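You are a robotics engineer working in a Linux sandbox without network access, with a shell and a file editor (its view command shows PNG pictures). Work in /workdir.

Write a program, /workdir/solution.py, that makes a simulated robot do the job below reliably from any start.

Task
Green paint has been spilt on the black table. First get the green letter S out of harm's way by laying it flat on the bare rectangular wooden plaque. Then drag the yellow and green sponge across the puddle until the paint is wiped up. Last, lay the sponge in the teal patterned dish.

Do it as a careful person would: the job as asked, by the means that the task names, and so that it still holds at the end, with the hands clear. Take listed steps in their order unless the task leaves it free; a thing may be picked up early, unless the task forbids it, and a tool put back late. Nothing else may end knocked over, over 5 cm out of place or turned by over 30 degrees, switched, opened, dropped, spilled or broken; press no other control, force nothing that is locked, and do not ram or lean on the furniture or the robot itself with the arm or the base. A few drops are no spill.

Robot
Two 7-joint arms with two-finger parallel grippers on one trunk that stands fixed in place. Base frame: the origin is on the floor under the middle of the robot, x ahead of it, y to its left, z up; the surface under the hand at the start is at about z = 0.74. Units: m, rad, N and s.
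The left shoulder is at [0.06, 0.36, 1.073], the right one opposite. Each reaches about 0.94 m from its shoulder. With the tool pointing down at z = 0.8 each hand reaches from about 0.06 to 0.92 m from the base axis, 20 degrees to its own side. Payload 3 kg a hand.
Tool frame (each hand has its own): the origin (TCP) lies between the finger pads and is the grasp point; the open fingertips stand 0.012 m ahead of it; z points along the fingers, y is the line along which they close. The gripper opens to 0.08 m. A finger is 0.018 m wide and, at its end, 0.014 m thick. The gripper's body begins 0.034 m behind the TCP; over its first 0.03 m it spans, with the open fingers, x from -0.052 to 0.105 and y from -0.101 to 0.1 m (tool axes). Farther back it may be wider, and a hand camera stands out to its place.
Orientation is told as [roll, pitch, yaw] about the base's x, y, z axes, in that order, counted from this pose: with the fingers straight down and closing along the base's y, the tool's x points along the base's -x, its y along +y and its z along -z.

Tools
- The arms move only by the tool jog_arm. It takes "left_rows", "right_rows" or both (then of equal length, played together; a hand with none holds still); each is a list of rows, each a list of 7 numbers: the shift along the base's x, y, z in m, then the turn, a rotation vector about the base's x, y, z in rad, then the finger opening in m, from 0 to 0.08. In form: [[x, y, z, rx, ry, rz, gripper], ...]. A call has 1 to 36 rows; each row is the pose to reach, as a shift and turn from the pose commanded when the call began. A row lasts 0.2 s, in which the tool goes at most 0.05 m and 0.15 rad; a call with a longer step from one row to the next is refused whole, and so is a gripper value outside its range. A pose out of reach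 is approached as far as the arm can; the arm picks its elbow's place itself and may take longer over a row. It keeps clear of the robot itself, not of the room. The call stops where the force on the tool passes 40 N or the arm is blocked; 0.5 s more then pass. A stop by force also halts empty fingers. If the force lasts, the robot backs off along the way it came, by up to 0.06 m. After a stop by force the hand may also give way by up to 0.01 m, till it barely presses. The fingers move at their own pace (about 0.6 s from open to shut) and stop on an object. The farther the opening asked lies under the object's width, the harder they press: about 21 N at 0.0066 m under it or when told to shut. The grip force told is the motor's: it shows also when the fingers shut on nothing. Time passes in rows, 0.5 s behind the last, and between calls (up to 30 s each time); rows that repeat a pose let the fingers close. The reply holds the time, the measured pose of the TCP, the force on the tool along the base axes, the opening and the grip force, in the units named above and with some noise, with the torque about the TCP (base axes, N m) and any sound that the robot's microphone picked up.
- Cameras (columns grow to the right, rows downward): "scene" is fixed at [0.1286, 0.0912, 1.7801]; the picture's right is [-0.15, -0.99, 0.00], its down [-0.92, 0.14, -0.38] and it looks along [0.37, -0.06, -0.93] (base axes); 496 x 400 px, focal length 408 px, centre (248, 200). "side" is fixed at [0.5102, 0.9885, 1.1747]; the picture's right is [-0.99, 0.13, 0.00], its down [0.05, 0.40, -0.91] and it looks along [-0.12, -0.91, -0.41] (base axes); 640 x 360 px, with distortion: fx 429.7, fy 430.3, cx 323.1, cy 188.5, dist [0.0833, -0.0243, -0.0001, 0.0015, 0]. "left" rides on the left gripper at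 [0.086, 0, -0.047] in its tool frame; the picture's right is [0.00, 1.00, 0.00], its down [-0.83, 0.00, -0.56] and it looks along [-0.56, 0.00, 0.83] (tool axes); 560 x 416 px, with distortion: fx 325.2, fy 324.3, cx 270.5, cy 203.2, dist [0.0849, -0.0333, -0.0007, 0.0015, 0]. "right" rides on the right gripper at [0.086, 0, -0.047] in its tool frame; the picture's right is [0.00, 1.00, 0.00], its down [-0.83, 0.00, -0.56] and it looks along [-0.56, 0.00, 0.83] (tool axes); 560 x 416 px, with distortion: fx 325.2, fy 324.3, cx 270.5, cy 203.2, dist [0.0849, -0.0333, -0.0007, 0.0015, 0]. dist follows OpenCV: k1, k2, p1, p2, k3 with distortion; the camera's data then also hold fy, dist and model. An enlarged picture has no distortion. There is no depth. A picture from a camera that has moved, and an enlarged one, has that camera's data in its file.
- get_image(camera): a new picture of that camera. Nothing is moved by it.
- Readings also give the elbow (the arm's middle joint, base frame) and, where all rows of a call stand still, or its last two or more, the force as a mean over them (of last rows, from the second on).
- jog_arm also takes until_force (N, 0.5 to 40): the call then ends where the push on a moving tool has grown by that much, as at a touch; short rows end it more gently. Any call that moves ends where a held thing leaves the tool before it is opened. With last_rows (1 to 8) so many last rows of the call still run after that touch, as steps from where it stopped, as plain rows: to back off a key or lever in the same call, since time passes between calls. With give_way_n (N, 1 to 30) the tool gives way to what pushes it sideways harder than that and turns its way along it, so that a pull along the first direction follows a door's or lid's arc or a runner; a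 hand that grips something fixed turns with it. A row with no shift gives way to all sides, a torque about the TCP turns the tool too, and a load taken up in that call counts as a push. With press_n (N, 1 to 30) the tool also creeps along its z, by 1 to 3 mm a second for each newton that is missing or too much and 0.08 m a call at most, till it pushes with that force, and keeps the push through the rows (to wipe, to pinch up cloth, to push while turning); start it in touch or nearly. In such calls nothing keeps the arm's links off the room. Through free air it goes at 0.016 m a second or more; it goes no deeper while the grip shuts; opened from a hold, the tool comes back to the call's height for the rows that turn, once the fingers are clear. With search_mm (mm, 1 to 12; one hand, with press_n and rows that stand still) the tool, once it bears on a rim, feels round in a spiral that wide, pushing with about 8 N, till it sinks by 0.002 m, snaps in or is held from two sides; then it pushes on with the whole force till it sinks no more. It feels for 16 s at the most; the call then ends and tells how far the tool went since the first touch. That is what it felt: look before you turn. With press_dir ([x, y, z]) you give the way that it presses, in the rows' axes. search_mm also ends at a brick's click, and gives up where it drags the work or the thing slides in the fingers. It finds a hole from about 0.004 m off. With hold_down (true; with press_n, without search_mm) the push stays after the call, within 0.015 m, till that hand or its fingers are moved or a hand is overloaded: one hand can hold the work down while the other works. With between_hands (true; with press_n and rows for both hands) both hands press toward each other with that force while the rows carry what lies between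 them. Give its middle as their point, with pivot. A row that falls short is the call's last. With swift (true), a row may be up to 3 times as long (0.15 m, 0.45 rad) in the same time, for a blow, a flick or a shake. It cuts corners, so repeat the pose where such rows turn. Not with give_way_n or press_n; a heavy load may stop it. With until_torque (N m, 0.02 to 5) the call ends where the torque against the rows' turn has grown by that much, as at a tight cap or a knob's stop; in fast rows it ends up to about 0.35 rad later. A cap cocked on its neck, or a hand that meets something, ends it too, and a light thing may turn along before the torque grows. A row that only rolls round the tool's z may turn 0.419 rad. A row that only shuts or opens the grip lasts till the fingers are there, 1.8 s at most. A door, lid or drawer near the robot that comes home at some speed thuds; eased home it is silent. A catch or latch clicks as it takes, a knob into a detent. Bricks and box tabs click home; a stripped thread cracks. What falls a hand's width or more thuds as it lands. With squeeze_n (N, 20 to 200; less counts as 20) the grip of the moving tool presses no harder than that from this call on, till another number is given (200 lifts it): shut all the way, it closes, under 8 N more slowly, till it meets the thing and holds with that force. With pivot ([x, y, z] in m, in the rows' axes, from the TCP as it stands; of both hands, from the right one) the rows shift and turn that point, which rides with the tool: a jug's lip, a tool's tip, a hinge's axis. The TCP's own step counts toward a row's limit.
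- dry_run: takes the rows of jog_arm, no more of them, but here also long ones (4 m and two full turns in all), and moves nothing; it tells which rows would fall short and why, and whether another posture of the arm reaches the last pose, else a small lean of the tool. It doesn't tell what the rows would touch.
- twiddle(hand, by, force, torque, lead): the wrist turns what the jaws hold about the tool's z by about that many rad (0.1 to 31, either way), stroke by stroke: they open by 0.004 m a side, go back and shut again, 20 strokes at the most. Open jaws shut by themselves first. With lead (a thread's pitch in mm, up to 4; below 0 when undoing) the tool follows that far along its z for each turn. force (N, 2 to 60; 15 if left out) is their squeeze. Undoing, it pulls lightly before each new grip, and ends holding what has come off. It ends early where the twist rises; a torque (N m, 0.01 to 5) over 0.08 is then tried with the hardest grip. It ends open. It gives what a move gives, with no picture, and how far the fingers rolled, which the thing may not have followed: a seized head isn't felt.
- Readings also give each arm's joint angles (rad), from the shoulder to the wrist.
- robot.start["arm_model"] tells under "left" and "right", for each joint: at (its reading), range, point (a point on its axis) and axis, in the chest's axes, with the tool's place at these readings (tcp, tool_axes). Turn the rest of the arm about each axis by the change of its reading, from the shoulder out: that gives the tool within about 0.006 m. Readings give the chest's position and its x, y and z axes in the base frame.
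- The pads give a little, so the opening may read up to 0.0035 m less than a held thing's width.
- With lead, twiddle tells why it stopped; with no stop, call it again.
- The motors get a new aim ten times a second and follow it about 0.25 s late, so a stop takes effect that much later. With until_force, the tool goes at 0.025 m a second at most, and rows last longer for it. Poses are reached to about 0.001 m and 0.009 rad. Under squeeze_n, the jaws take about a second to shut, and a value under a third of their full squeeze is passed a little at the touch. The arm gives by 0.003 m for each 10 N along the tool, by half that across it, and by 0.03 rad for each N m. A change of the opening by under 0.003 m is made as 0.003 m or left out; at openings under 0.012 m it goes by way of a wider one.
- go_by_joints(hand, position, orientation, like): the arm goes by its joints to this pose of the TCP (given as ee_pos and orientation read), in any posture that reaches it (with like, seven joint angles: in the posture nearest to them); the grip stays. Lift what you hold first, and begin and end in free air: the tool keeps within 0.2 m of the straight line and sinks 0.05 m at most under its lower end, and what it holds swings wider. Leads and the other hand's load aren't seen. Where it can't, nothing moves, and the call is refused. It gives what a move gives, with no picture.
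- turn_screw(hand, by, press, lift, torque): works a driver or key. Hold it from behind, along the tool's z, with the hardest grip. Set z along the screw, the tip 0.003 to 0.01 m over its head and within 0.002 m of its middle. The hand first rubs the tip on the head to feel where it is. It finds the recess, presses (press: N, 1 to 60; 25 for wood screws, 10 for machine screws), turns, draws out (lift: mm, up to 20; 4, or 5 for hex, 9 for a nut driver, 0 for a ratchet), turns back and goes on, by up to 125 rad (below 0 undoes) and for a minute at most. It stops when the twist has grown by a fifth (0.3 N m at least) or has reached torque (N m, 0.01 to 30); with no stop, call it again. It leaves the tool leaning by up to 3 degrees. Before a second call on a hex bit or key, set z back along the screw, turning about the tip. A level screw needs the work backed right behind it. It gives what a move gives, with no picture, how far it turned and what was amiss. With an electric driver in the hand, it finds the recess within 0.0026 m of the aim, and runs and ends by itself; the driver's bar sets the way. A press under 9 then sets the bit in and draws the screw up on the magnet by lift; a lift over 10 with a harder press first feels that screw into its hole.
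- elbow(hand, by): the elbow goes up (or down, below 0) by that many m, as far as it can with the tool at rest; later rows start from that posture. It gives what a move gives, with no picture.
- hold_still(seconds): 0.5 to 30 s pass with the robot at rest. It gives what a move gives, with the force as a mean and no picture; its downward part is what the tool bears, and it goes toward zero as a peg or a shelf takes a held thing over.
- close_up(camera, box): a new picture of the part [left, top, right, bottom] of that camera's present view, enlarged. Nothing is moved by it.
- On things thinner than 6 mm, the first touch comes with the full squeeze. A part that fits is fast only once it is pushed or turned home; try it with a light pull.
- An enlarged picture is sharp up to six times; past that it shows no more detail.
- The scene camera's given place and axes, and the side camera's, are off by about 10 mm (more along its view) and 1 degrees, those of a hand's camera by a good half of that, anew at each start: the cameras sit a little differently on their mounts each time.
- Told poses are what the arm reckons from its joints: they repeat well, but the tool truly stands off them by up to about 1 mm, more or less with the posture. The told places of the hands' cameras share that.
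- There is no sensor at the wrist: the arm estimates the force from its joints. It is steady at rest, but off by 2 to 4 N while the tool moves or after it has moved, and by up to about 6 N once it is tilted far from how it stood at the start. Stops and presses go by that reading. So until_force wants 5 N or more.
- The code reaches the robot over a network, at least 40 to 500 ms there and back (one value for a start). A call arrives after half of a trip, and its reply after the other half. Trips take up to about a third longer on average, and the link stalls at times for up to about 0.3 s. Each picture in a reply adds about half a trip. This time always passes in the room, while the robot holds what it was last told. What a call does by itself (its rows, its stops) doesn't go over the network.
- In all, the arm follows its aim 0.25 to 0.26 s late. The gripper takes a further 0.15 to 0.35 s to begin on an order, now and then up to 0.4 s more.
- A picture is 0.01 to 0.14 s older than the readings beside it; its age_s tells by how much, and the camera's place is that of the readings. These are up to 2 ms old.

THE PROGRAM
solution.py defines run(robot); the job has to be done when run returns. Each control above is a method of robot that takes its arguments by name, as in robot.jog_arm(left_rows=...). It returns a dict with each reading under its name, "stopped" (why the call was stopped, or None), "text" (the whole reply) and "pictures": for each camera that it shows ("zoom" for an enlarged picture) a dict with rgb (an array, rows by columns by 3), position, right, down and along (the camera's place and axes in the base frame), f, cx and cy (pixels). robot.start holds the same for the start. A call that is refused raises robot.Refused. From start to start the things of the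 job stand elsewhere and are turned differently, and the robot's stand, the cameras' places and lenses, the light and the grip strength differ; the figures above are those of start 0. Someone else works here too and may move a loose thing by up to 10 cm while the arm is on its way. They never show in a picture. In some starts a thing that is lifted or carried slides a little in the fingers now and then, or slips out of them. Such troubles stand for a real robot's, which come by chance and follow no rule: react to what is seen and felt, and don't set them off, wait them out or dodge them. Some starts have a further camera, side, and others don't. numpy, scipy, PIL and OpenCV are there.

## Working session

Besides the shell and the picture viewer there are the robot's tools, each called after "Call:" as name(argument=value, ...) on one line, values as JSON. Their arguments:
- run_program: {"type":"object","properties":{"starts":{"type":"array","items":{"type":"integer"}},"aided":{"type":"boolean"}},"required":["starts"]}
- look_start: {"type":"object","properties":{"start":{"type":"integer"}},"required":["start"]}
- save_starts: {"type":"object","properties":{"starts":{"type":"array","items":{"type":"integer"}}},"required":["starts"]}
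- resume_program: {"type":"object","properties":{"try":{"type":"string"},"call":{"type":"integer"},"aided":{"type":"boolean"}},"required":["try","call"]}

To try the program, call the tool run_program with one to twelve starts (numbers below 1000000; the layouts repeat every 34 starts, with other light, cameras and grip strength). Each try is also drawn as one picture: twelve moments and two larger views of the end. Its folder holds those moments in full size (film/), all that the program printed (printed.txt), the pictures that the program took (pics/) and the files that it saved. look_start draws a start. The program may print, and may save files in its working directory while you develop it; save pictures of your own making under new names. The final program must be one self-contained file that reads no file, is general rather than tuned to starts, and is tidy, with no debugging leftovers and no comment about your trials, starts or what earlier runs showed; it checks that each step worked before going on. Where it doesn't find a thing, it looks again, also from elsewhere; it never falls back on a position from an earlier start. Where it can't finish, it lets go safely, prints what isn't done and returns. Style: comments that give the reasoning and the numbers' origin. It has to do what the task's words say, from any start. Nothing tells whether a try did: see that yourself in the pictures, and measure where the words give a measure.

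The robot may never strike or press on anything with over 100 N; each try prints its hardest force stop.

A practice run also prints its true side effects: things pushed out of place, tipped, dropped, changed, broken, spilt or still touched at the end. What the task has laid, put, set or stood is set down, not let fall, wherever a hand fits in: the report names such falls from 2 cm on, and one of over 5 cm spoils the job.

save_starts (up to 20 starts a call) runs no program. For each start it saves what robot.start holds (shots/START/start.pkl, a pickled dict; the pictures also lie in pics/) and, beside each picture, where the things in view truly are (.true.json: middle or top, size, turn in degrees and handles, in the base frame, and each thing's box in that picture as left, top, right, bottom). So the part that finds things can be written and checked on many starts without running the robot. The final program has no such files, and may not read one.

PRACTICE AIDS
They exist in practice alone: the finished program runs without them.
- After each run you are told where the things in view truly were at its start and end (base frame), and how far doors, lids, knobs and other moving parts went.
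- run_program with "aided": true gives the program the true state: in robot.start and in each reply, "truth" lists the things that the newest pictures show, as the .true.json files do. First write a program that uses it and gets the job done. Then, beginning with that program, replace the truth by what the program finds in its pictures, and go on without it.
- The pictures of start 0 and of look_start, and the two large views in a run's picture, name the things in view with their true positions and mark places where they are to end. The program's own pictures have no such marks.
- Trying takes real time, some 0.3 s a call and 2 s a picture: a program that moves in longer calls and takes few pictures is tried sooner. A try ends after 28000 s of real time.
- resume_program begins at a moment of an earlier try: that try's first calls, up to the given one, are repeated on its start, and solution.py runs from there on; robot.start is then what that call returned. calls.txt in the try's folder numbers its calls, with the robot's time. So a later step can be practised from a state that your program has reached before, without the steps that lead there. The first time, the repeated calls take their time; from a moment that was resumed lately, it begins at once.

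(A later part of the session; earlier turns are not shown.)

```bash
cd /workdir/dev && cat p1_vision.py p2_maps.py
```

```text
"""Lay the letter S on the plaque, wipe up the paint, lay the sponge in the dish.

The left hand moves the letter and afterwards serves as an eye over the
puddle; the right hand works the sponge. Things are found by colour and
outline, and measured by fitting that outline to the edges in the pictures.
Lengths are in m and angles in rad, in the base frame unless said otherwise.
"""
from collections import namedtuple

import cv2
import numpy as np
from scipy.ndimage import maximum_filter1d
from scipy.optimize import least_squares
from scipy.spatial import cKDTree
from scipy.spatial.transform import Rotation

TABLE = 0.74                                # height of the table top
WORK_AREA = ((0.20, -0.72), (0.95, 0.66))   # corners of what the hands can reach of it


# ---------------------------------------------------------------- geometry

def about_z(angle):
    return Rotation.from_rotvec([0.0, 0.0, angle])


def wrap(angle, period=2 * np.pi):
    """The angle brought into -period/2 .. period/2."""
    return (angle + period / 2) % period - period / 2


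def ramp(value, zero, one):
    """A soft threshold: 0 at `zero`, 1 at `one`, in either order."""
    return np.clip((value - zero) / (one - zero), 0.0, 1.0)


def at_height(xy, z):
    xy = np.asarray(xy, float)[..., :2]
    return np.concatenate([xy, np.full(xy.shape[:-1] + (1,), z)], axis=-1)


class Pose(namedtuple("Pose", "place turn")):
    """A frame: of a thing (origin in the middle of its underside), or of a
    hand (the TCP, turned from the fingers-down pose as the readings are)."""

    @staticmethod
    def flat(xy, z, yaw):
        return Pose(at_height(xy, z), about_z(yaw))

    @property
    def yaw(self):
        x_axis = self.turn.apply([1.0, 0.0, 0.0])
        return np.arctan2(x_axis[1], x_axis[0])

    @property
    def tilt(self):
        return np.arccos(np.clip(self.turn.as_matrix()[2, 2], -1.0, 1.0))

    def to_base(self, points):
        return np.asarray(points) @ self.turn.as_matrix().T + self.place

    def from_base(self, points):
        return (np.asarray(points) - self.place) @ self.turn.as_matrix()

    def then(self, inner):
        """The frame `inner`, which is given in this frame, in the base frame."""
        return Pose(self.to_base(inner.place), self.turn * inner.turn)

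    def inverse(self):
        return Pose(self.from_base(np.zeros(3)), self.turn.inv())

    def raised(self, by):
        return Pose(self.place + [0.0, 0.0, by], self.turn)

    def at(self, z):
        return Pose(at_height(self.place, z), self.turn)

    def distance(self, other):
        """The shift between two poses, or what their turn makes 0.07 out if that is more."""
        return max(np.linalg.norm(self.place - other.place), 0.07 * (self.turn * other.turn.inv()).magnitude())


def grid(low, high, step):
    """Points of a regular grid; the first index runs along x, the second along y."""
    axes = [np.arange(a, b, step) for a, b in zip(low, high)]
    return np.stack(np.meshgrid(*axes, indexing="ij"), axis=-1)


# ------------------------------------------------------------------ things

def rounded_rectangle(length, width, radius):
    corners = []
    for k, (sx, sy) in enumerate([(1, 1), (-1, 1), (-1, -1), (1, -1)]):
        arc = (k + np.linspace(0, 1, 6)) * np.pi / 2
        middle = [sx * (length / 2 - radius), sy * (width / 2 - radius)]
        corners.append(middle + radius * np.stack([np.cos(arc), np.sin(arc)], axis=1))
    return np.concatenate(corners)


class Thing:
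    """An upright prism: its outline (anticlockwise, long side along x), its
    height, and `colour`, which rates each pixel of a View from 0 to 1."""

    def __init__(self, name, outline, height, colour, body=None, walls=True, bevel=0.0, perches=()):
        self.name, self.outline, self.height, self.colour = name, outline, height, colour
        self.bevel = bevel           # how far its top edge is set in
        self.perches = perches       # heights over the table at which it may come to lie
        self.body = body or colour   # what counts as the thing right at its edge
        self.walls = walls           # whether its walls show from above
        closed = np.vstack([outline, outline[:1]])
        run = np.r_[0, np.cumsum(np.linalg.norm(np.diff(closed, axis=0), axis=1))]
        stations = np.linspace(0, run[-1], 140, endpoint=False)
        self.rim = np.stack([np.interp(stations, run, closed[:, k]) for k in (0, 1)], axis=1)
        along = np.roll(self.rim, -1, axis=0) - np.roll(self.rim, 1, axis=0)
        self.along = at_height(along / np.linalg.norm(along, axis=1, keepdims=True), 0.0)
        self.outward = np.cross(self.along, [0.0, 0.0, 1.0])


# Colours are told by a View's `green` and `warm`, which are free of the light's
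# strength and cast. They are about: table (0, 0), letter (0.28, -0.11), plaque
# (0.03, 0.55), sponge top (0.45, -0.08) and foam (0.3, 0.8), dish (0.17, -0.45),
# paint (0.17, 0.1), crate (0.09, -0.03). The ramps lie in the gaps between these.

def mint(v):
    return ramp(v.green, 0.11, 0.19) * ramp(v.warm, 0.08, 0.0) * ramp(v.warm, -0.42, -0.3)


def wood(v):
    return ramp(v.warm, 0.2, 0.36) * ramp(v.green, 0.2, 0.13) * ramp(v.green, -0.12, -0.06)


def sponge_colours(v):
    scourer = ramp(v.green, 0.18, 0.34) * ramp(v.green + 0.6 * v.warm, 0.24, 0.32)
    foam = ramp(v.green, 0.1, 0.18) * ramp(v.warm, 0.3, 0.5)
    return np.maximum(scourer, foam)


def whole_sponge(v):
    """Takes in its shaded wall, by closing gaps, and scourer paled by glare, except
    by the dish, whose walls have that colour where they mirror the sponge."""
    pale = ramp(v.green, 0.08, 0.22) * ramp(v.bright / v.dark, 2.4, 1.8) * ramp(v.warm, -0.4, -0.25)
    rating = np.maximum(v.rated(sponge_colours), pale * (1 - cv2.dilate(v.rated(glaze), v.square(0.06))))
    return cv2.morphologyEx(rating, cv2.MORPH_CLOSE, v.square(0.008))


def glaze(v):
    """The dish is teal with white lines, so teal is smeared over the lines."""
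    teal = ramp(v.warm, -0.3, -0.55) * ramp(v.green, 0.05, 0.12) * ramp(v.bright / v.dark, 1.0, 1.4)
    return ramp(cv2.GaussianBlur(teal, (0, 0), 0.004 * v.pixels_per_m), 0.1, 0.35)


def glaze_or_rim(v):
    return np.maximum(ramp(v.bright / v.dark, 1.3, 3.0), ramp(v.warm, -0.3, -0.55) * ramp(v.green, 0.05, 0.12))


def paint(v):
    return (ramp(v.green, 0.05, 0.10) * ramp(v.green, 0.32, 0.24)
            * ramp(v.warm, -0.02, 0.03) * ramp(v.warm, 0.35, 0.25))


def deep_paint(v):
    """Paint as it stands in the puddle; a thin film of it is as dull as the crate."""
    return v.rated(paint) * ramp(v.green, 0.10, 0.14) * ramp(v.warm, 0.02, 0.06)


# The letter's outline in mm, traced from a picture taken from straight above.
S_OUTLINE = 0.001 * np.array([
    (71.8, 15.7), (68.6, 28.1), (64.4, 37.3), (60.0, 43.5), (53.6, 49.1), (46.6, 52.9), (31.8, 54.9),
    (21.4, 53.7), (11.8, 50.5), (-0.8, 42.9), (-8.8, 32.9), (-12.0, 24.1), (-15.0, 0.7), (-17.6, -5.9),
    (-20.2, -9.1), (-25.2, -11.5), (-30.6, -11.3), (-36.0, -8.9), (-39.4, -5.1), (-41.2, -0.3),
    (-41.8, 4.5), (-40.6, 12.1), (-36.6, 17.3), (-31.2, 21.1), (-28.4, 26.7), (-28.2, 42.1),
    (-29.4, 56.7), (-38.2, 55.7), (-48.4, 52.9), (-55.8, 48.7), (-62.0, 42.9), (-66.6, 36.7),
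    (-69.6, 29.7), (-72.2, 8.1), (-72.6, -8.5), (-71.2, -21.1), (-66.6, -34.5), (-59.2, -45.3),
    (-53.2, -49.3), (-46.6, -51.7), (-37.6, -52.9), (-28.4, -52.5), (-19.0, -50.7), (-10.4, -47.3),
    (-2.2, -41.3), (3.4, -32.9), (6.2, -23.9), (8.4, -1.9), (10.4, 3.7), (13.6, 7.9), (18.2, 10.9),
    (24.8, 12.1), (30.8, 10.9), (34.6, 7.5), (37.4, 2.1), (38.0, -3.9), (35.8, -11.3), (32.0, -15.9),
    (25.0, -22.3), (22.8, -28.3), (22.4, -37.9), (24.6, -55.1), (35.8, -56.7), (46.2, -53.9),
    (56.2, -46.7), (62.4, -37.9), (67.4, -25.9), (71.2, -10.9), (72.6, 2.9)])

DISH_FLOOR = 0.005   # over the table; the flat of it measures 0.175 x 0.069

PLAQUE = Thing("plaque", rounded_rectangle(0.169, 0.1095, 0.018), 0.018, wood, bevel=0.0012)
DISH = Thing("dish", rounded_rectangle(0.215, 0.109, 0.022), 0.020, glaze, glaze_or_rim, walls=False)
# If they slip, these two may also land on another letter or on the dish's rim.
LETTER = Thing("letter S", S_OUTLINE, 0.0295, mint, perches=(PLAQUE.height, 0.031))
SPONGE = Thing("sponge", rounded_rectangle(0.093, 0.0635, 0.009), 0.033, sponge_colours, whole_sponge,
               perches=(DISH_FLOOR, DISH.height))


# ---------------------------------------------------------------- pictures

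def table_grey(picture):
    """The colour of the dark, dull pixels, which are table and floor. It gives
    the white balance, and the level that brightness is judged against."""
    rgb = cv2.GaussianBlur(picture["rgb"].astype(np.float32), (0, 0), 0.8)
    high, low = rgb.max(axis=2), rgb.min(axis=2)
    greenish = rgb[..., 1] - rgb.mean(axis=2) > 0.07 * (high + 12)
    dull = (high < np.percentile(high, 60)) & (high - low < 0.35 * high + 3) & ~greenish
    return np.median(rgb[dull], axis=0) + 1 if dull.any() else np.full(3, 50, np.float32)


class View:
    """One picture with its camera. `mount` is the correction of the camera's
    told pose (turn, then shift, in its own axes), shared by all its pictures."""

    def __init__(self, picture, mount, grey=None):
        self.picture, self.mount = picture, mount
        rgb = cv2.GaussianBlur(picture["rgb"].astype(np.float32), (0, 0), 0.8)
        grey = table_grey(picture) if grey is None else grey
        red, green, blue = cv2.split(rgb * (grey.mean() / grey))
        self.dark = max(float(grey.mean()), 30.0)
        self.bright = (red + green + blue) / 3
        # The 12 grey levels keep the grain of dark pixels from passing as colour.
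        self.green = (green - (red + blue) / 2) / (self.bright + 12)
        self.warm = (red - blue) / (self.bright + 12)
        self.pixels_per_m = picture["f"] * -picture["along"][2] / (picture["position"][2] - TABLE)
        self.usable = np.ones(rgb.shape[:2], np.float32)   # 0 where the view is blocked
        self._rated = {}

    def rated(self, colour):
        if colour not in self._rated:
            self._rated[colour] = colour(self).astype(np.float32)
        return self._rated[colour]

    def square(self, side):
        """A square of pixels that spans about so much of the table."""
        return np.ones((int(side * self.pixels_per_m) | 1,) * 2, np.uint8)

    def project(self, points, mount=None):
        """Pixels of base points; NaN behind the camera and far beside its view."""
        p = self.picture
        mount = self.mount if mount is None else mount
        local = (points - p["position"]) @ np.array([p["right"], p["down"], p["along"]]).T
        local = (local - mount[3:]) @ Rotation.from_rotvec(mount[:3]).as_matrix()
        depth = np.where(local[..., 2] > 0.01, local[..., 2], np.nan)
        x, y = local[..., 0] / depth, local[..., 1] / depth
        k1, k2, p1, p2, k3 = p.get("dist", np.zeros(5))
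        r2 = np.minimum(x * x + y * y, 1.5)   # the lens polynomial holds within the picture only
        gain = 1 + k1 * r2 + k2 * r2 ** 2 + k3 * r2 ** 3
        x, y = (x * gain + 2 * p1 * x * y + p2 * (r2 + 2 * x * x),
                y * gain + 2 * p2 * x * y + p1 * (r2 + 2 * y * y))
        return np.stack([p["f"] * x + p["cx"], p.get("fy", p["f"]) * y + p["cy"]], axis=-1)

    @staticmethod
    def sample(image, pixels):
        """The image at a 2-D array of pixels; 0 outside it."""
        pixels = np.clip(np.nan_to_num(pixels, nan=-9.0), -9, 9999).astype(np.float32)
        return cv2.remap(image, pixels[..., 0], pixels[..., 1], cv2.INTER_LINEAR)

    def silhouette(self, thing, pose):
        """1 where the thing at this pose covers the picture."""
        mask = np.zeros(self.usable.shape, np.uint8)
        top, foot = (self.project(pose.to_base(at_height(thing.outline, z))) for z in (thing.height, 0.0))
        faces = [top]
        if thing.walls:
            faces += list(np.stack([top, np.roll(top, 1, 0), np.roll(foot, 1, 0), foot], axis=1))
        for face in faces:
            if np.isfinite(face).all():
                cv2.fillPoly(mask, [np.round(face * 16).astype(np.int32)], 1, shift=4)
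        return mask.astype(np.float32)

    def block(self, mask, margin=5):
        self.usable[cv2.dilate(mask.astype(np.uint8), np.ones((2 * margin + 1,) * 2, np.uint8)) > 0] = 0


def top_view(views, colour, points):
    """The mean rating of a grid of points in the views, and how many views show each."""
    total, count = np.zeros((2,) + points.shape[:2], np.float32)
    for view in views:
        pixels = view.project(points)
        seen = view.sample(view.usable, pixels) > 0.99
        total += seen * view.sample(view.rated(colour), pixels)
        count += seen
    return total / np.maximum(count, 1), count


def search(thing, views, base=TABLE, area=WORK_AREA):
    """Rough poses of a thing that lies flat on `base`, the likeliest first.

    Its outline is slid and turned over a top view. It scores for its colour
    inside and for other colours in a band around; unseen parts count nothing."""
    step, half = 0.003, 44   # a template 0.27 m across holds the largest thing
    points = at_height(grid(*area, step), base + thing.height)
    rating, count = top_view(views, thing.colour, points)
    evidence = np.where(count > 0, rating - 0.5, 0).astype(np.float32)
    yaws = np.radians(np.arange(0, 360 if thing is LETTER else 180, 7.5))
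    scores = []
    for yaw in yaws:
        corners = about_z(yaw).apply(at_height(thing.outline, 0.0))[:, 1::-1] / step + half
        inside = np.zeros((2 * half + 1,) * 2, np.uint8)
        cv2.fillPoly(inside, [np.round(corners * 16).astype(np.int32)], 1, shift=4)
        band = cv2.dilate(inside, cv2.getStructuringElement(cv2.MORPH_ELLIPSE, (11, 11))) - inside
        template = (inside / inside.sum() - band / band.sum()).astype(np.float32)
        scores.append(cv2.filter2D(evidence, -1, template, borderType=cv2.BORDER_CONSTANT))
    best, best_yaw = np.max(scores, axis=0), np.argmax(scores, axis=0)
    poses = []
    while best.max() > 0.2 and len(poses) < 3:
        i, j = np.unravel_index(best.argmax(), best.shape)
        poses.append(Pose.flat(points[i, j], base, yaws[best_yaw[i, j]]))
        best[np.linalg.norm(points - points[i, j], axis=-1) < 0.04] = 0
    return poses


# Points of a thing's outline (own frame), the pixels where the picture has
# its edge, the edge's normals, and how many points should have shown an edge.
Edges = namedtuple("Edges", "view points pixels normals expected")


def find_edges(thing, pose, view, reach):
    """Look for the thing's silhouette within `reach` of where the pose puts it."""
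    eye = pose.from_base(view.picture["position"])
    top = at_height(thing.rim, thing.height) - thing.bevel * thing.outward
    # Where a wall faces the camera, the silhouette runs along its foot.
    foot = thing.walls & (np.sum((eye - top) * thing.outward, axis=1) > 0)
    points = np.where(foot[:, None], at_height(thing.rim, 0.0), top)
    pixels = view.project(pose.to_base(points))
    along = view.project(pose.to_base(points + 0.001 * thing.along)) - pixels
    normals = along[:, ::-1] * [-1, 1] / np.linalg.norm(along, axis=1, keepdims=True)
    distance = np.linalg.norm(eye - [0.0, 0.0, thing.height])
    span = int(reach * view.picture["f"] / distance) + 4
    offsets = np.arange(-span, span + 1.0)
    lines = pixels[:, None] + offsets[None, :, None] * normals[:, None]
    usable = view.sample(view.usable, lines) > 0.99
    behind_itself = foot & (view.sample(view.silhouette(thing, pose), lines)[:, span + 3] > 0.1)
    expected = usable[:, span - 3:span + 4].all(axis=1) & ~behind_itself

    # An edge is where the thing's colour ends. Along the top the brightness
    # counts too, since a shaded wall of the same colour may lie beyond.
    body, bright = view.sample(view.rated(thing.body), lines), view.sample(view.bright, lines)
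    if thing is LETTER:
        lit = body * bright
        body = np.where(foot[:, None], body, lit / (np.percentile(lit[expected].max(axis=1), 70) + 1)
                        if expected.any() else body)
    drop = (body[:, :-4] - body[:, 4:]) * usable[:, :-4] * usable[:, 4:]
    rows = np.arange(len(points))
    peak = np.argmax(drop * (1 - 0.4 * (offsets[2:-2] / span) ** 2), axis=1)
    good = expected & (drop[rows, peak] > 0.3)
    # The colour rating is no linear measure, so the exact place is taken as
    # the centre of the change in the picture's own colours around there.
    rgb = view.sample(view.picture["rgb"], lines).astype(np.float32)
    change = np.sum(np.diff(rgb, axis=1) ** 2, axis=2)
    change *= np.abs(offsets[:-1] + 0.5 - offsets[peak + 2][:, None]) < 2.6
    shift = np.sum(change * (offsets[:-1] + 0.5), axis=1) / (change.sum(axis=1) + 1e-6)
    return Edges(view, points[good], (pixels + shift[:, None] * normals)[good], normals[good], expected.sum())


def misses(edges, pose, mount=None):
    """How many pixels the outline at this pose lies off each edge that was found."""
    pixels = edges.view.project(pose.to_base(edges.points), mount)
    return np.nan_to_num(np.sum((pixels - edges.pixels) * edges.normals, axis=1), nan=50.0)


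def adjust(pose, all_edges, free=False, mount=None):
    """The pose that fits the edges best: slid and turned on its base or, if
    `free`, also lifted and tipped. With `mount` the camera's mount is fitted
    along with it. Returns both."""
    def moved(q):
        return Pose(pose.place + q[:3] * [1, 1, free], Rotation.from_rotvec(q[3:6] * [free, free, 1]) * pose.turn)

    def residuals(q):
        own = None if mount is None else q[6:]
        # Weak pulls settle what the edges leave open: toward the given pose,
        # and toward the told mount (good to about 0.01 rad and 0.006 m).
        pulls = [q[:3] / 0.004, q[3:6] / 0.08] + ([] if own is None else [own[:3] / 0.006, own[3:] / 0.004])
        return np.concatenate([misses(e, moved(q), own) for e in all_edges] + pulls)

    start = np.r_[np.zeros(6), [] if mount is None else mount]
    q = least_squares(residuals, start, loss="soft_l1", x_scale=0.01, max_nfev=15).x
    return moved(q), (None if mount is None else q[6:])


class Fit(namedtuple("Fit", "pose support extent")):
    """A measured pose. `support` is the share of the edges in view that were found
    where they belong, `extent` the share of the whole outline that these make."""

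    @property
    def sound(self):
        """A right fit has a support of about 0.8 to 1, a wrong one far less."""
        return self.support > 0.6 and self.extent > 0.4


def judge(thing, pose, views):
    found = expected = 0
    for view in views:
        edges = find_edges(thing, pose, view, 0.003)
        found += np.sum(np.abs(misses(edges, pose)) < 1.0 + 0.001 * view.pixels_per_m)
        expected += edges.expected
    return Fit(pose, found / max(expected, 1), found / len(thing.rim))


def fit(thing, pose, views, free=False, reaches=(0.012, 0.007, 0.004, 0.002)):
    for reach in reaches:
        pose, _ = adjust(pose, [find_edges(thing, pose, view, reach) for view in views], free)
    return judge(thing, pose, views)


def merit(found):
    return found.support * min(found.extent, 0.5)


def around(place, half):
    return place[:2] - half, place[:2] + half


def half_turned(pose):
    return Pose(pose.place, pose.turn * about_z(np.pi))


def lies_alike(one, other, shift):
    """Whether two poses of a thing agree, a half turn aside."""
    return min(one.distance(other), half_turned(one).distance(other)) < shift


def detect(thing, views, area=WORK_AREA, base=TABLE, free=False):
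    """The best fit of the thing in the views, or None."""
    guesses = search(thing, views, base, area)
    if thing is LETTER:   # an S turned half round looks almost the same
        guesses += [half_turned(guess) for guess in guesses[:1]]
    reaches = (0.016, 0.012, 0.012, 0.007, 0.007, 0.004, 0.002) if free else (0.012, 0.007, 0.004, 0.002)
    return max((fit(thing, guess, views, free, reaches) for guess in guesses), key=merit, default=None)


def detect_anyhow(thing, views, area):
    """As detect, for a thing that may lie on top of something, or aslant."""
    bases = TABLE + np.array((0.0,) + thing.perches)
    found = max(filter(None, (detect(thing, views, area, base) for base in bases)), key=merit, default=None)
    if thing.perches and (found is None or found.support < 0.7):
        for aslant in filter(None, (detect(thing, views, area, base, free=True) for base in bases)):
            # It has to rest on something. And three more unknowns always
            # fit a little better, so they have to earn their place.
            lowest = aslant.pose.to_base(at_height(thing.outline, 0.0))[:, 2].min()
            if (TABLE - 0.005 < lowest < bases.max() + 0.005 and aslant.pose.tilt < 0.6
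                    and aslant.support > (found.support + 0.1 if found else 0.0)):
                found = aslant
    return found


def calibrate(thing, pose, views):
    """Fit the thing's pose and the camera's mount together. Seen from different
    sides, an error of the mount shifts the thing different ways, which shows it."""
    mount, results = views[0].mount, []
    for guess in (pose, half_turned(pose)):
        mount[:] = 0
        singles = [fit(thing, guess, [view], reaches=(0.02, 0.012, 0.007, 0.004)).pose for view in views]
        edges = [find_edges(thing, single, view, 0.003) for single, view in zip(singles, views)]
        for reach in (0.004, 0.002, 0.002):
            guess, mount[:] = adjust(guess, edges, mount=mount)
            edges = [find_edges(thing, guess, view, reach) for view in views]
        results.append((judge(thing, guess, views), mount.copy()))
    found, mount[:] = max(results, key=lambda result: result[0].support)
    return found


# -------------------------------------------------------------------- maps

CELL = 0.002   # grid step of the maps


def table_around(middle, half):
    return at_height(grid(middle[:2] - half, middle[:2] + half, CELL), TABLE)


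def standing_points(views, middle):
    """Points of whatever stands on the table, from three views taken at one height.

    Laid onto the table's plane, the views differ by a mere shift, which grows
    with the height of what is seen. For each spot the shift is sought at which
    all three show the same pattern. Mirror images in the glossy top, and the
    floor, come out below the table and are dropped."""
    feet = table_around(middle, 0.45)
    eyes = [np.asarray(view.picture["position"], float) for view in views]
    drop = eyes[0][2] - TABLE

    def mean(image):
        return cv2.blur(image, (7, 7))

    def shifted(image, by):
        matrix = np.float32([[1, 0, -by[1] / CELL], [0, 1, -by[0] / CELL]])
        return cv2.warpAffine(image, matrix, image.shape[::-1])

    layers = []   # of each view: its greys, their local mean, and 1 / their local spread
    for view in views:
        pixels = view.project(feet)
        grey = view.sample(cv2.GaussianBlur(np.log(view.bright + 12), (0, 0), 0.6), pixels)
        spread = np.sqrt(np.maximum(mean(grey * grey) - mean(grey) ** 2, 1e-6))
        # Grain and the table's own mottling have a spread of under 0.05.
        telling = (mean(view.sample(view.usable, pixels)) > 0.999) & (spread > 0.05)
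        layers.append((grey, mean(grey), telling / spread))

    clouds = []
    for own, (grey, level, gain) in enumerate(layers):
        best, best_nearness = np.zeros((2,) + grey.shape, np.float32)
        # Nearness is 1 on the table; it runs from deep under it to 0.22 over it.
        for nearness in np.arange(0.4, drop / (drop - 0.22), 0.012):
            likeness = np.ones_like(grey)
            for other in {0, 1, 2} - {own}:
                grey2, level2, gain2 = (shifted(layer, (eyes[other] - eyes[own]) * (1 - nearness))
                                        for layer in layers[other])
                likeness = np.minimum(likeness, (mean(grey * grey2) - level * level2) * gain * gain2)
            best_nearness[likeness > best] = nearness
            best = np.maximum(best, likeness)
        matched = best > 0.85
        points = eyes[own] + (feet[matched] - eyes[own]) / best_nearness[matched, None]
        clouds.append(points[points[:, 2] > TABLE + 0.012])

    # Chance matches are not found from every view, and lie in small scattered groups.
    points = clouds[0]
    for cloud in clouds[1:]:
        points = points[cKDTree(cloud).query(points)[0] < 0.004]
    points = np.unique(np.round(points / 0.003), axis=0) * 0.003
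    return points[cKDTree(points).query_ball_point(points, 0.012, return_length=True) >= 16]


# The gripper as boxes that are open at the top, in the hand's frame: middle
# along x, half sizes along x and y, and the underside's height over the TCP.
# They are the bar that the fingers run on, its hub, and the camera's bracket.
BODY = [(0.0, 0.036, 0.102, 0.034), (0.0, 0.055, 0.055, 0.034), (-0.055, 0.055, 0.045, 0.034)]


def gap(points, pose, boxes, sweep=0.0):
    """How far the nearest point is from the boxes at this pose (below 0: inside),
    if they also move by `sweep` each way along their y."""
    local, nearest = pose.from_base(points), 1.0
    for middle, half_x, half_y, underside in boxes:
        out = np.stack([np.abs(local[:, 0] - middle) - half_x, np.abs(local[:, 1]) - half_y - sweep,
                        underside - local[:, 2]])
        distance = np.linalg.norm(np.maximum(out, 0), axis=0) + np.minimum(out.max(axis=0), 0)
        nearest = distance.min(initial=nearest)
    return nearest


def showing(views, cells, colour):
    """1 for the cells that have the colour in at least two views, or in the only one.
    Reflections in the glossy top both hide and mimic colours, but shift from view to view."""
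    votes = sum(top_view([view], colour, cells)[0] > 0.5 for view in views)
    return (votes >= min(2, len(views))).astype(np.uint8)


def puddle_in(views, cells):
    """The points of the patch with the most deep paint, or None. Its convex
    hull is taken, to fill in what glare hides."""
    patches = cv2.morphologyEx(showing(views, cells, paint), cv2.MORPH_OPEN, np.ones((3, 3), np.uint8))
    labels = cv2.connectedComponents(patches)[1]
    depth = np.bincount(labels.ravel(), (patches * showing(views, cells, deep_paint)).ravel())
    if depth.max() * CELL ** 2 < 0.02 ** 2:
        return None
    hull = cv2.convexHull(cv2.findNonZero((labels == depth.argmax()).astype(np.uint8)))
    return cells[cv2.fillConvexPoly(np.zeros_like(patches), hull, 1) > 0]


def crumbs_in(views, cells):
    """Points of the small pale things that are too low to show in `standing_points`."""
    def speck(v):
        pale = ramp(v.bright / v.dark, 2.0, 3.0) * ramp(v.green, 0.09, 0.05)
        return cv2.morphologyEx(pale, cv2.MORPH_TOPHAT, v.square(0.015))

    return at_height(cells[showing(views, cells + [0.0, 0.0, 0.002], speck) > 0], TABLE + 0.004)
```

```bash
cd /workdir/dev && cat p3_hand.py
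```

```text
# ------------------------------------------------------------------- hands

class Setback(Exception):
    """Something did not go as planned; the step is looked at anew and retried."""


TRAVEL = TABLE + 0.23   # TCP height at which an empty hand clears the crate (0.18 high)
# From the arm's model:
ARM = (0.22, 0.719)     # from shoulder to wrist, with the elbow fully bent and straight
WRIST = (0.088, 0.207)  # from the TCP to the wrist, across and along the tool
TWIST = 2.5             # how much of the last joint's 2.86 each way is used


class Hand:
    """One arm with its gripper and camera."""

    def __init__(self, robot, side):
        self.robot, self.side = robot, side
        self.sign = 1 if side == "left" else -1
        self.shoulder = np.add(robot.start["chest position"], robot.start["arm_model"][side]["point"][0])
        self.reading = robot.start
        self.aim = self.pose        # the commanded pose, which rows are counted from
        self.opening = 0.08         # the commanded opening
        self.mount = np.zeros(6)
        self.calibrated = False
        self.greys = []             # the table's grey in the pictures so far
        self.load = None            # the thing in the fingers,
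        self.grip = None            # the hand's pose in that thing's frame,
        self.taken_at = None        # and its pose when it took the thing

    @property
    def pose(self):
        return Pose(np.array(self.reading[self.side + "_ee_pos"], float),
                    Rotation.from_euler("xyz", self.reading[self.side + "_orientation"]))

    @property
    def width(self):
        return self.reading[self.side + "_gripper_width"]

    @property
    def holding(self):
        """The grip force also shows when the fingers are shut on nothing."""
        return self.reading[self.side + "_gripper_force"] > 3 and self.width > 0.012

    def bearing(self, place):
        x, y, _ = place - self.shoulder
        return np.arctan2(y, x)

    def twist(self, pose):
        """The last joint's angle from the middle of its range, which lies at a
        yaw 45 degrees inward of the arm's bearing."""
        return wrap(pose.yaw - self.bearing(pose.place) + self.sign * np.pi / 4)

    def line(self, start, goal, step):
        """Poses along a straight move that turns the way the wrist is free to."""
        yaws = [self.bearing(p.place) - self.sign * np.pi / 4 + self.twist(p) for p in (start, goal)]
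        leans = [(about_z(-p.yaw) * p.turn).as_rotvec() for p in (start, goal)]
        turn = abs(yaws[1] - yaws[0]) + np.linalg.norm(leans[1] - leans[0])
        # At 0.085 rad a row, the 36 rows of a call stay under half a turn.
        count = int(max(np.linalg.norm(goal.place - start.place) / step, turn / 0.085)) + 1
        return [Pose(start.place + s * (goal.place - start.place),
                     about_z(yaws[0] + s * (yaws[1] - yaws[0]))
                     * Rotation.from_rotvec(leans[0] + s * (leans[1] - leans[0])))
                for s in np.arange(1, count + 1) / count]

    def follow(self, poses, **options):
        """Go through the poses. Returns why the robot stopped short, or None."""
        patience = 20
        while poses:
            part, poses = poses[:36], poses[36:]
            rows = [np.r_[p.place - self.aim.place, (p.turn * self.aim.turn.inv()).as_rotvec(), self.opening].tolist()
                    for p in part]
            self.reading = self.robot.jog_arm(**{self.side + "_rows": rows}, **options)
            # After a stop or a press the commanded pose isn't known, and the
            # measured one stands in for it. The next free move sets that right.
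            stopped = self.reading["stopped"]
            exact = not stopped and self.pose.distance(part[-1]) < 0.0016
            self.aim = part[-1] if exact else self.pose
            if self.load and not self.holding:
                name, self.load = self.load.name, None
                raise Setback(f"the {name} slipped out of the fingers")
            if stopped and "left the tool" in stopped and patience:
                # The grip says otherwise: the thing has only shifted or squashed. Go on from here.
                patience -= 1
                poses = part[np.argmin([p.distance(self.aim) for p in part]):] + poses
            elif stopped:
                return stopped
        return None

    def move(self, *goals, step=0.04, slack=0.008):
        """Go through free air to each of the goals in turn, and to within `slack` of the last."""
        starts = (self.aim,) + goals
        stopped = self.follow([p for start, goal in zip(starts, goals) for p in self.line(start, goal, step)])
        if stopped or self.pose.distance(goals[-1]) > slack:
            raise Setback(f"the {self.side} hand fell short of its goal: {stopped or 'out of reach'}")

    def travel(self, goal, slack=0.008):
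        """Take the empty hand to the goal over the top of everything."""
        height = max(TRAVEL, goal.place[2])
        self.move(self.aim.at(max(TRAVEL, self.aim.place[2])), goal.at(height), goal, slack=slack)

    def park(self):
        """Off to its own side, where the arm is out of the scene camera's way."""
        self.travel(Pose.flat([0.45, 0.6 * self.sign], TABLE + 0.31, 0.0))

    def set_fingers(self, opening):
        self.opening = float(opening)
        self.follow([self.aim] * 3)

    def feel(self, goal, force=6):
        """Go slowly toward the goal. Returns how far short of it a touch ended that."""
        self.follow(self.line(self.aim, goal, 0.003), until_force=force)
        return np.linalg.norm(self.pose.place - goal.place)

    def look(self):
        """A picture in which the fingers and the load are marked as blocking the view."""
        picture = self.robot.get_image(camera=self.side)["pictures"][self.side]
        if not self.load:
            self.greys.append(table_grey(picture))
        # Past a load too little of the table shows to judge the light by.
        view = View(picture, self.mount, np.median(self.greys, axis=0) if self.load else self.greys[-1])
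        rows, columns = np.indices(view.usable.shape)
        # The fingertips are 0.092 from the lens and come up to 0.33 focal lengths under its centre.
        low = rows > picture["cy"] + 0.28 * picture["f"]
        view.usable[low & (np.abs(columns - picture["cx"]) > (self.width / 2 - 0.012) / 0.092 * picture["f"])] = 0
        if self.load:
            coloured = (view.green > 0.12) & (view.warm > -0.3)
            coloured = cv2.morphologyEx(coloured.astype(np.uint8), cv2.MORPH_OPEN, np.ones((11, 11), np.uint8))
            view.block(np.maximum.accumulate(coloured | low, axis=0))
        return view

    def vantage(self, place, height, turn):
        """A pose from which the camera has the place in the middle of its free
        view, 29 degrees off the vertical; `turn` is counted from the arm's bearing.
        A place close to the shoulder is looked at from the opposite side."""
        back = 0.55 * (height + 0.047 - place[2] - 0.02) - 0.086   # the lens is 0.086 back and 0.047 up
        over = Pose.flat(place, height, self.bearing(place) + turn)
        poses = [Pose(p.to_base([-back, 0.0, 0.0]), p.turn) for p in (over, half_turned(over))]
        best = min(poses, key=lambda p: p.distance(self.within_reach(p, 0.015)) + (abs(self.twist(p)) > TWIST))
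        return self.within_reach(best, 0.015)

    def look_at(self, place, height, turn):
        """A picture brings its own camera pose, so the vantage needn't be reached exactly."""
        self.travel(self.vantage(place, height, turn), slack=0.06)
        return self.look()

    def reaches(self, pose):
        """With its elbow swung aside the arm gets as near as 0.265 to the shoulder's axis."""
        x, y, z = pose.from_base(self.shoulder)
        return (np.hypot(np.hypot(x, y) - WRIST[0], z - WRIST[1]) < ARM[1] - 0.005
                and np.hypot(x, y) > 0.265 and abs(self.twist(pose)) < TWIST)

    def within_reach(self, pose, spare):
        """An upright pose, moved to or from the shoulder till the arm has so much to spare."""
        x, y, z = pose.place - self.shoulder
        limits = [WRIST[0] + np.sqrt(max(length ** 2 - (z + WRIST[1]) ** 2, 0.0))
                  for length in (ARM[0] + spare, ARM[1] - spare)]
        radius = np.hypot(x, y)
        return Pose(pose.place + (np.clip(radius, *limits) / radius - 1) * np.array([x, y, 0.0]), pose.turn)
```

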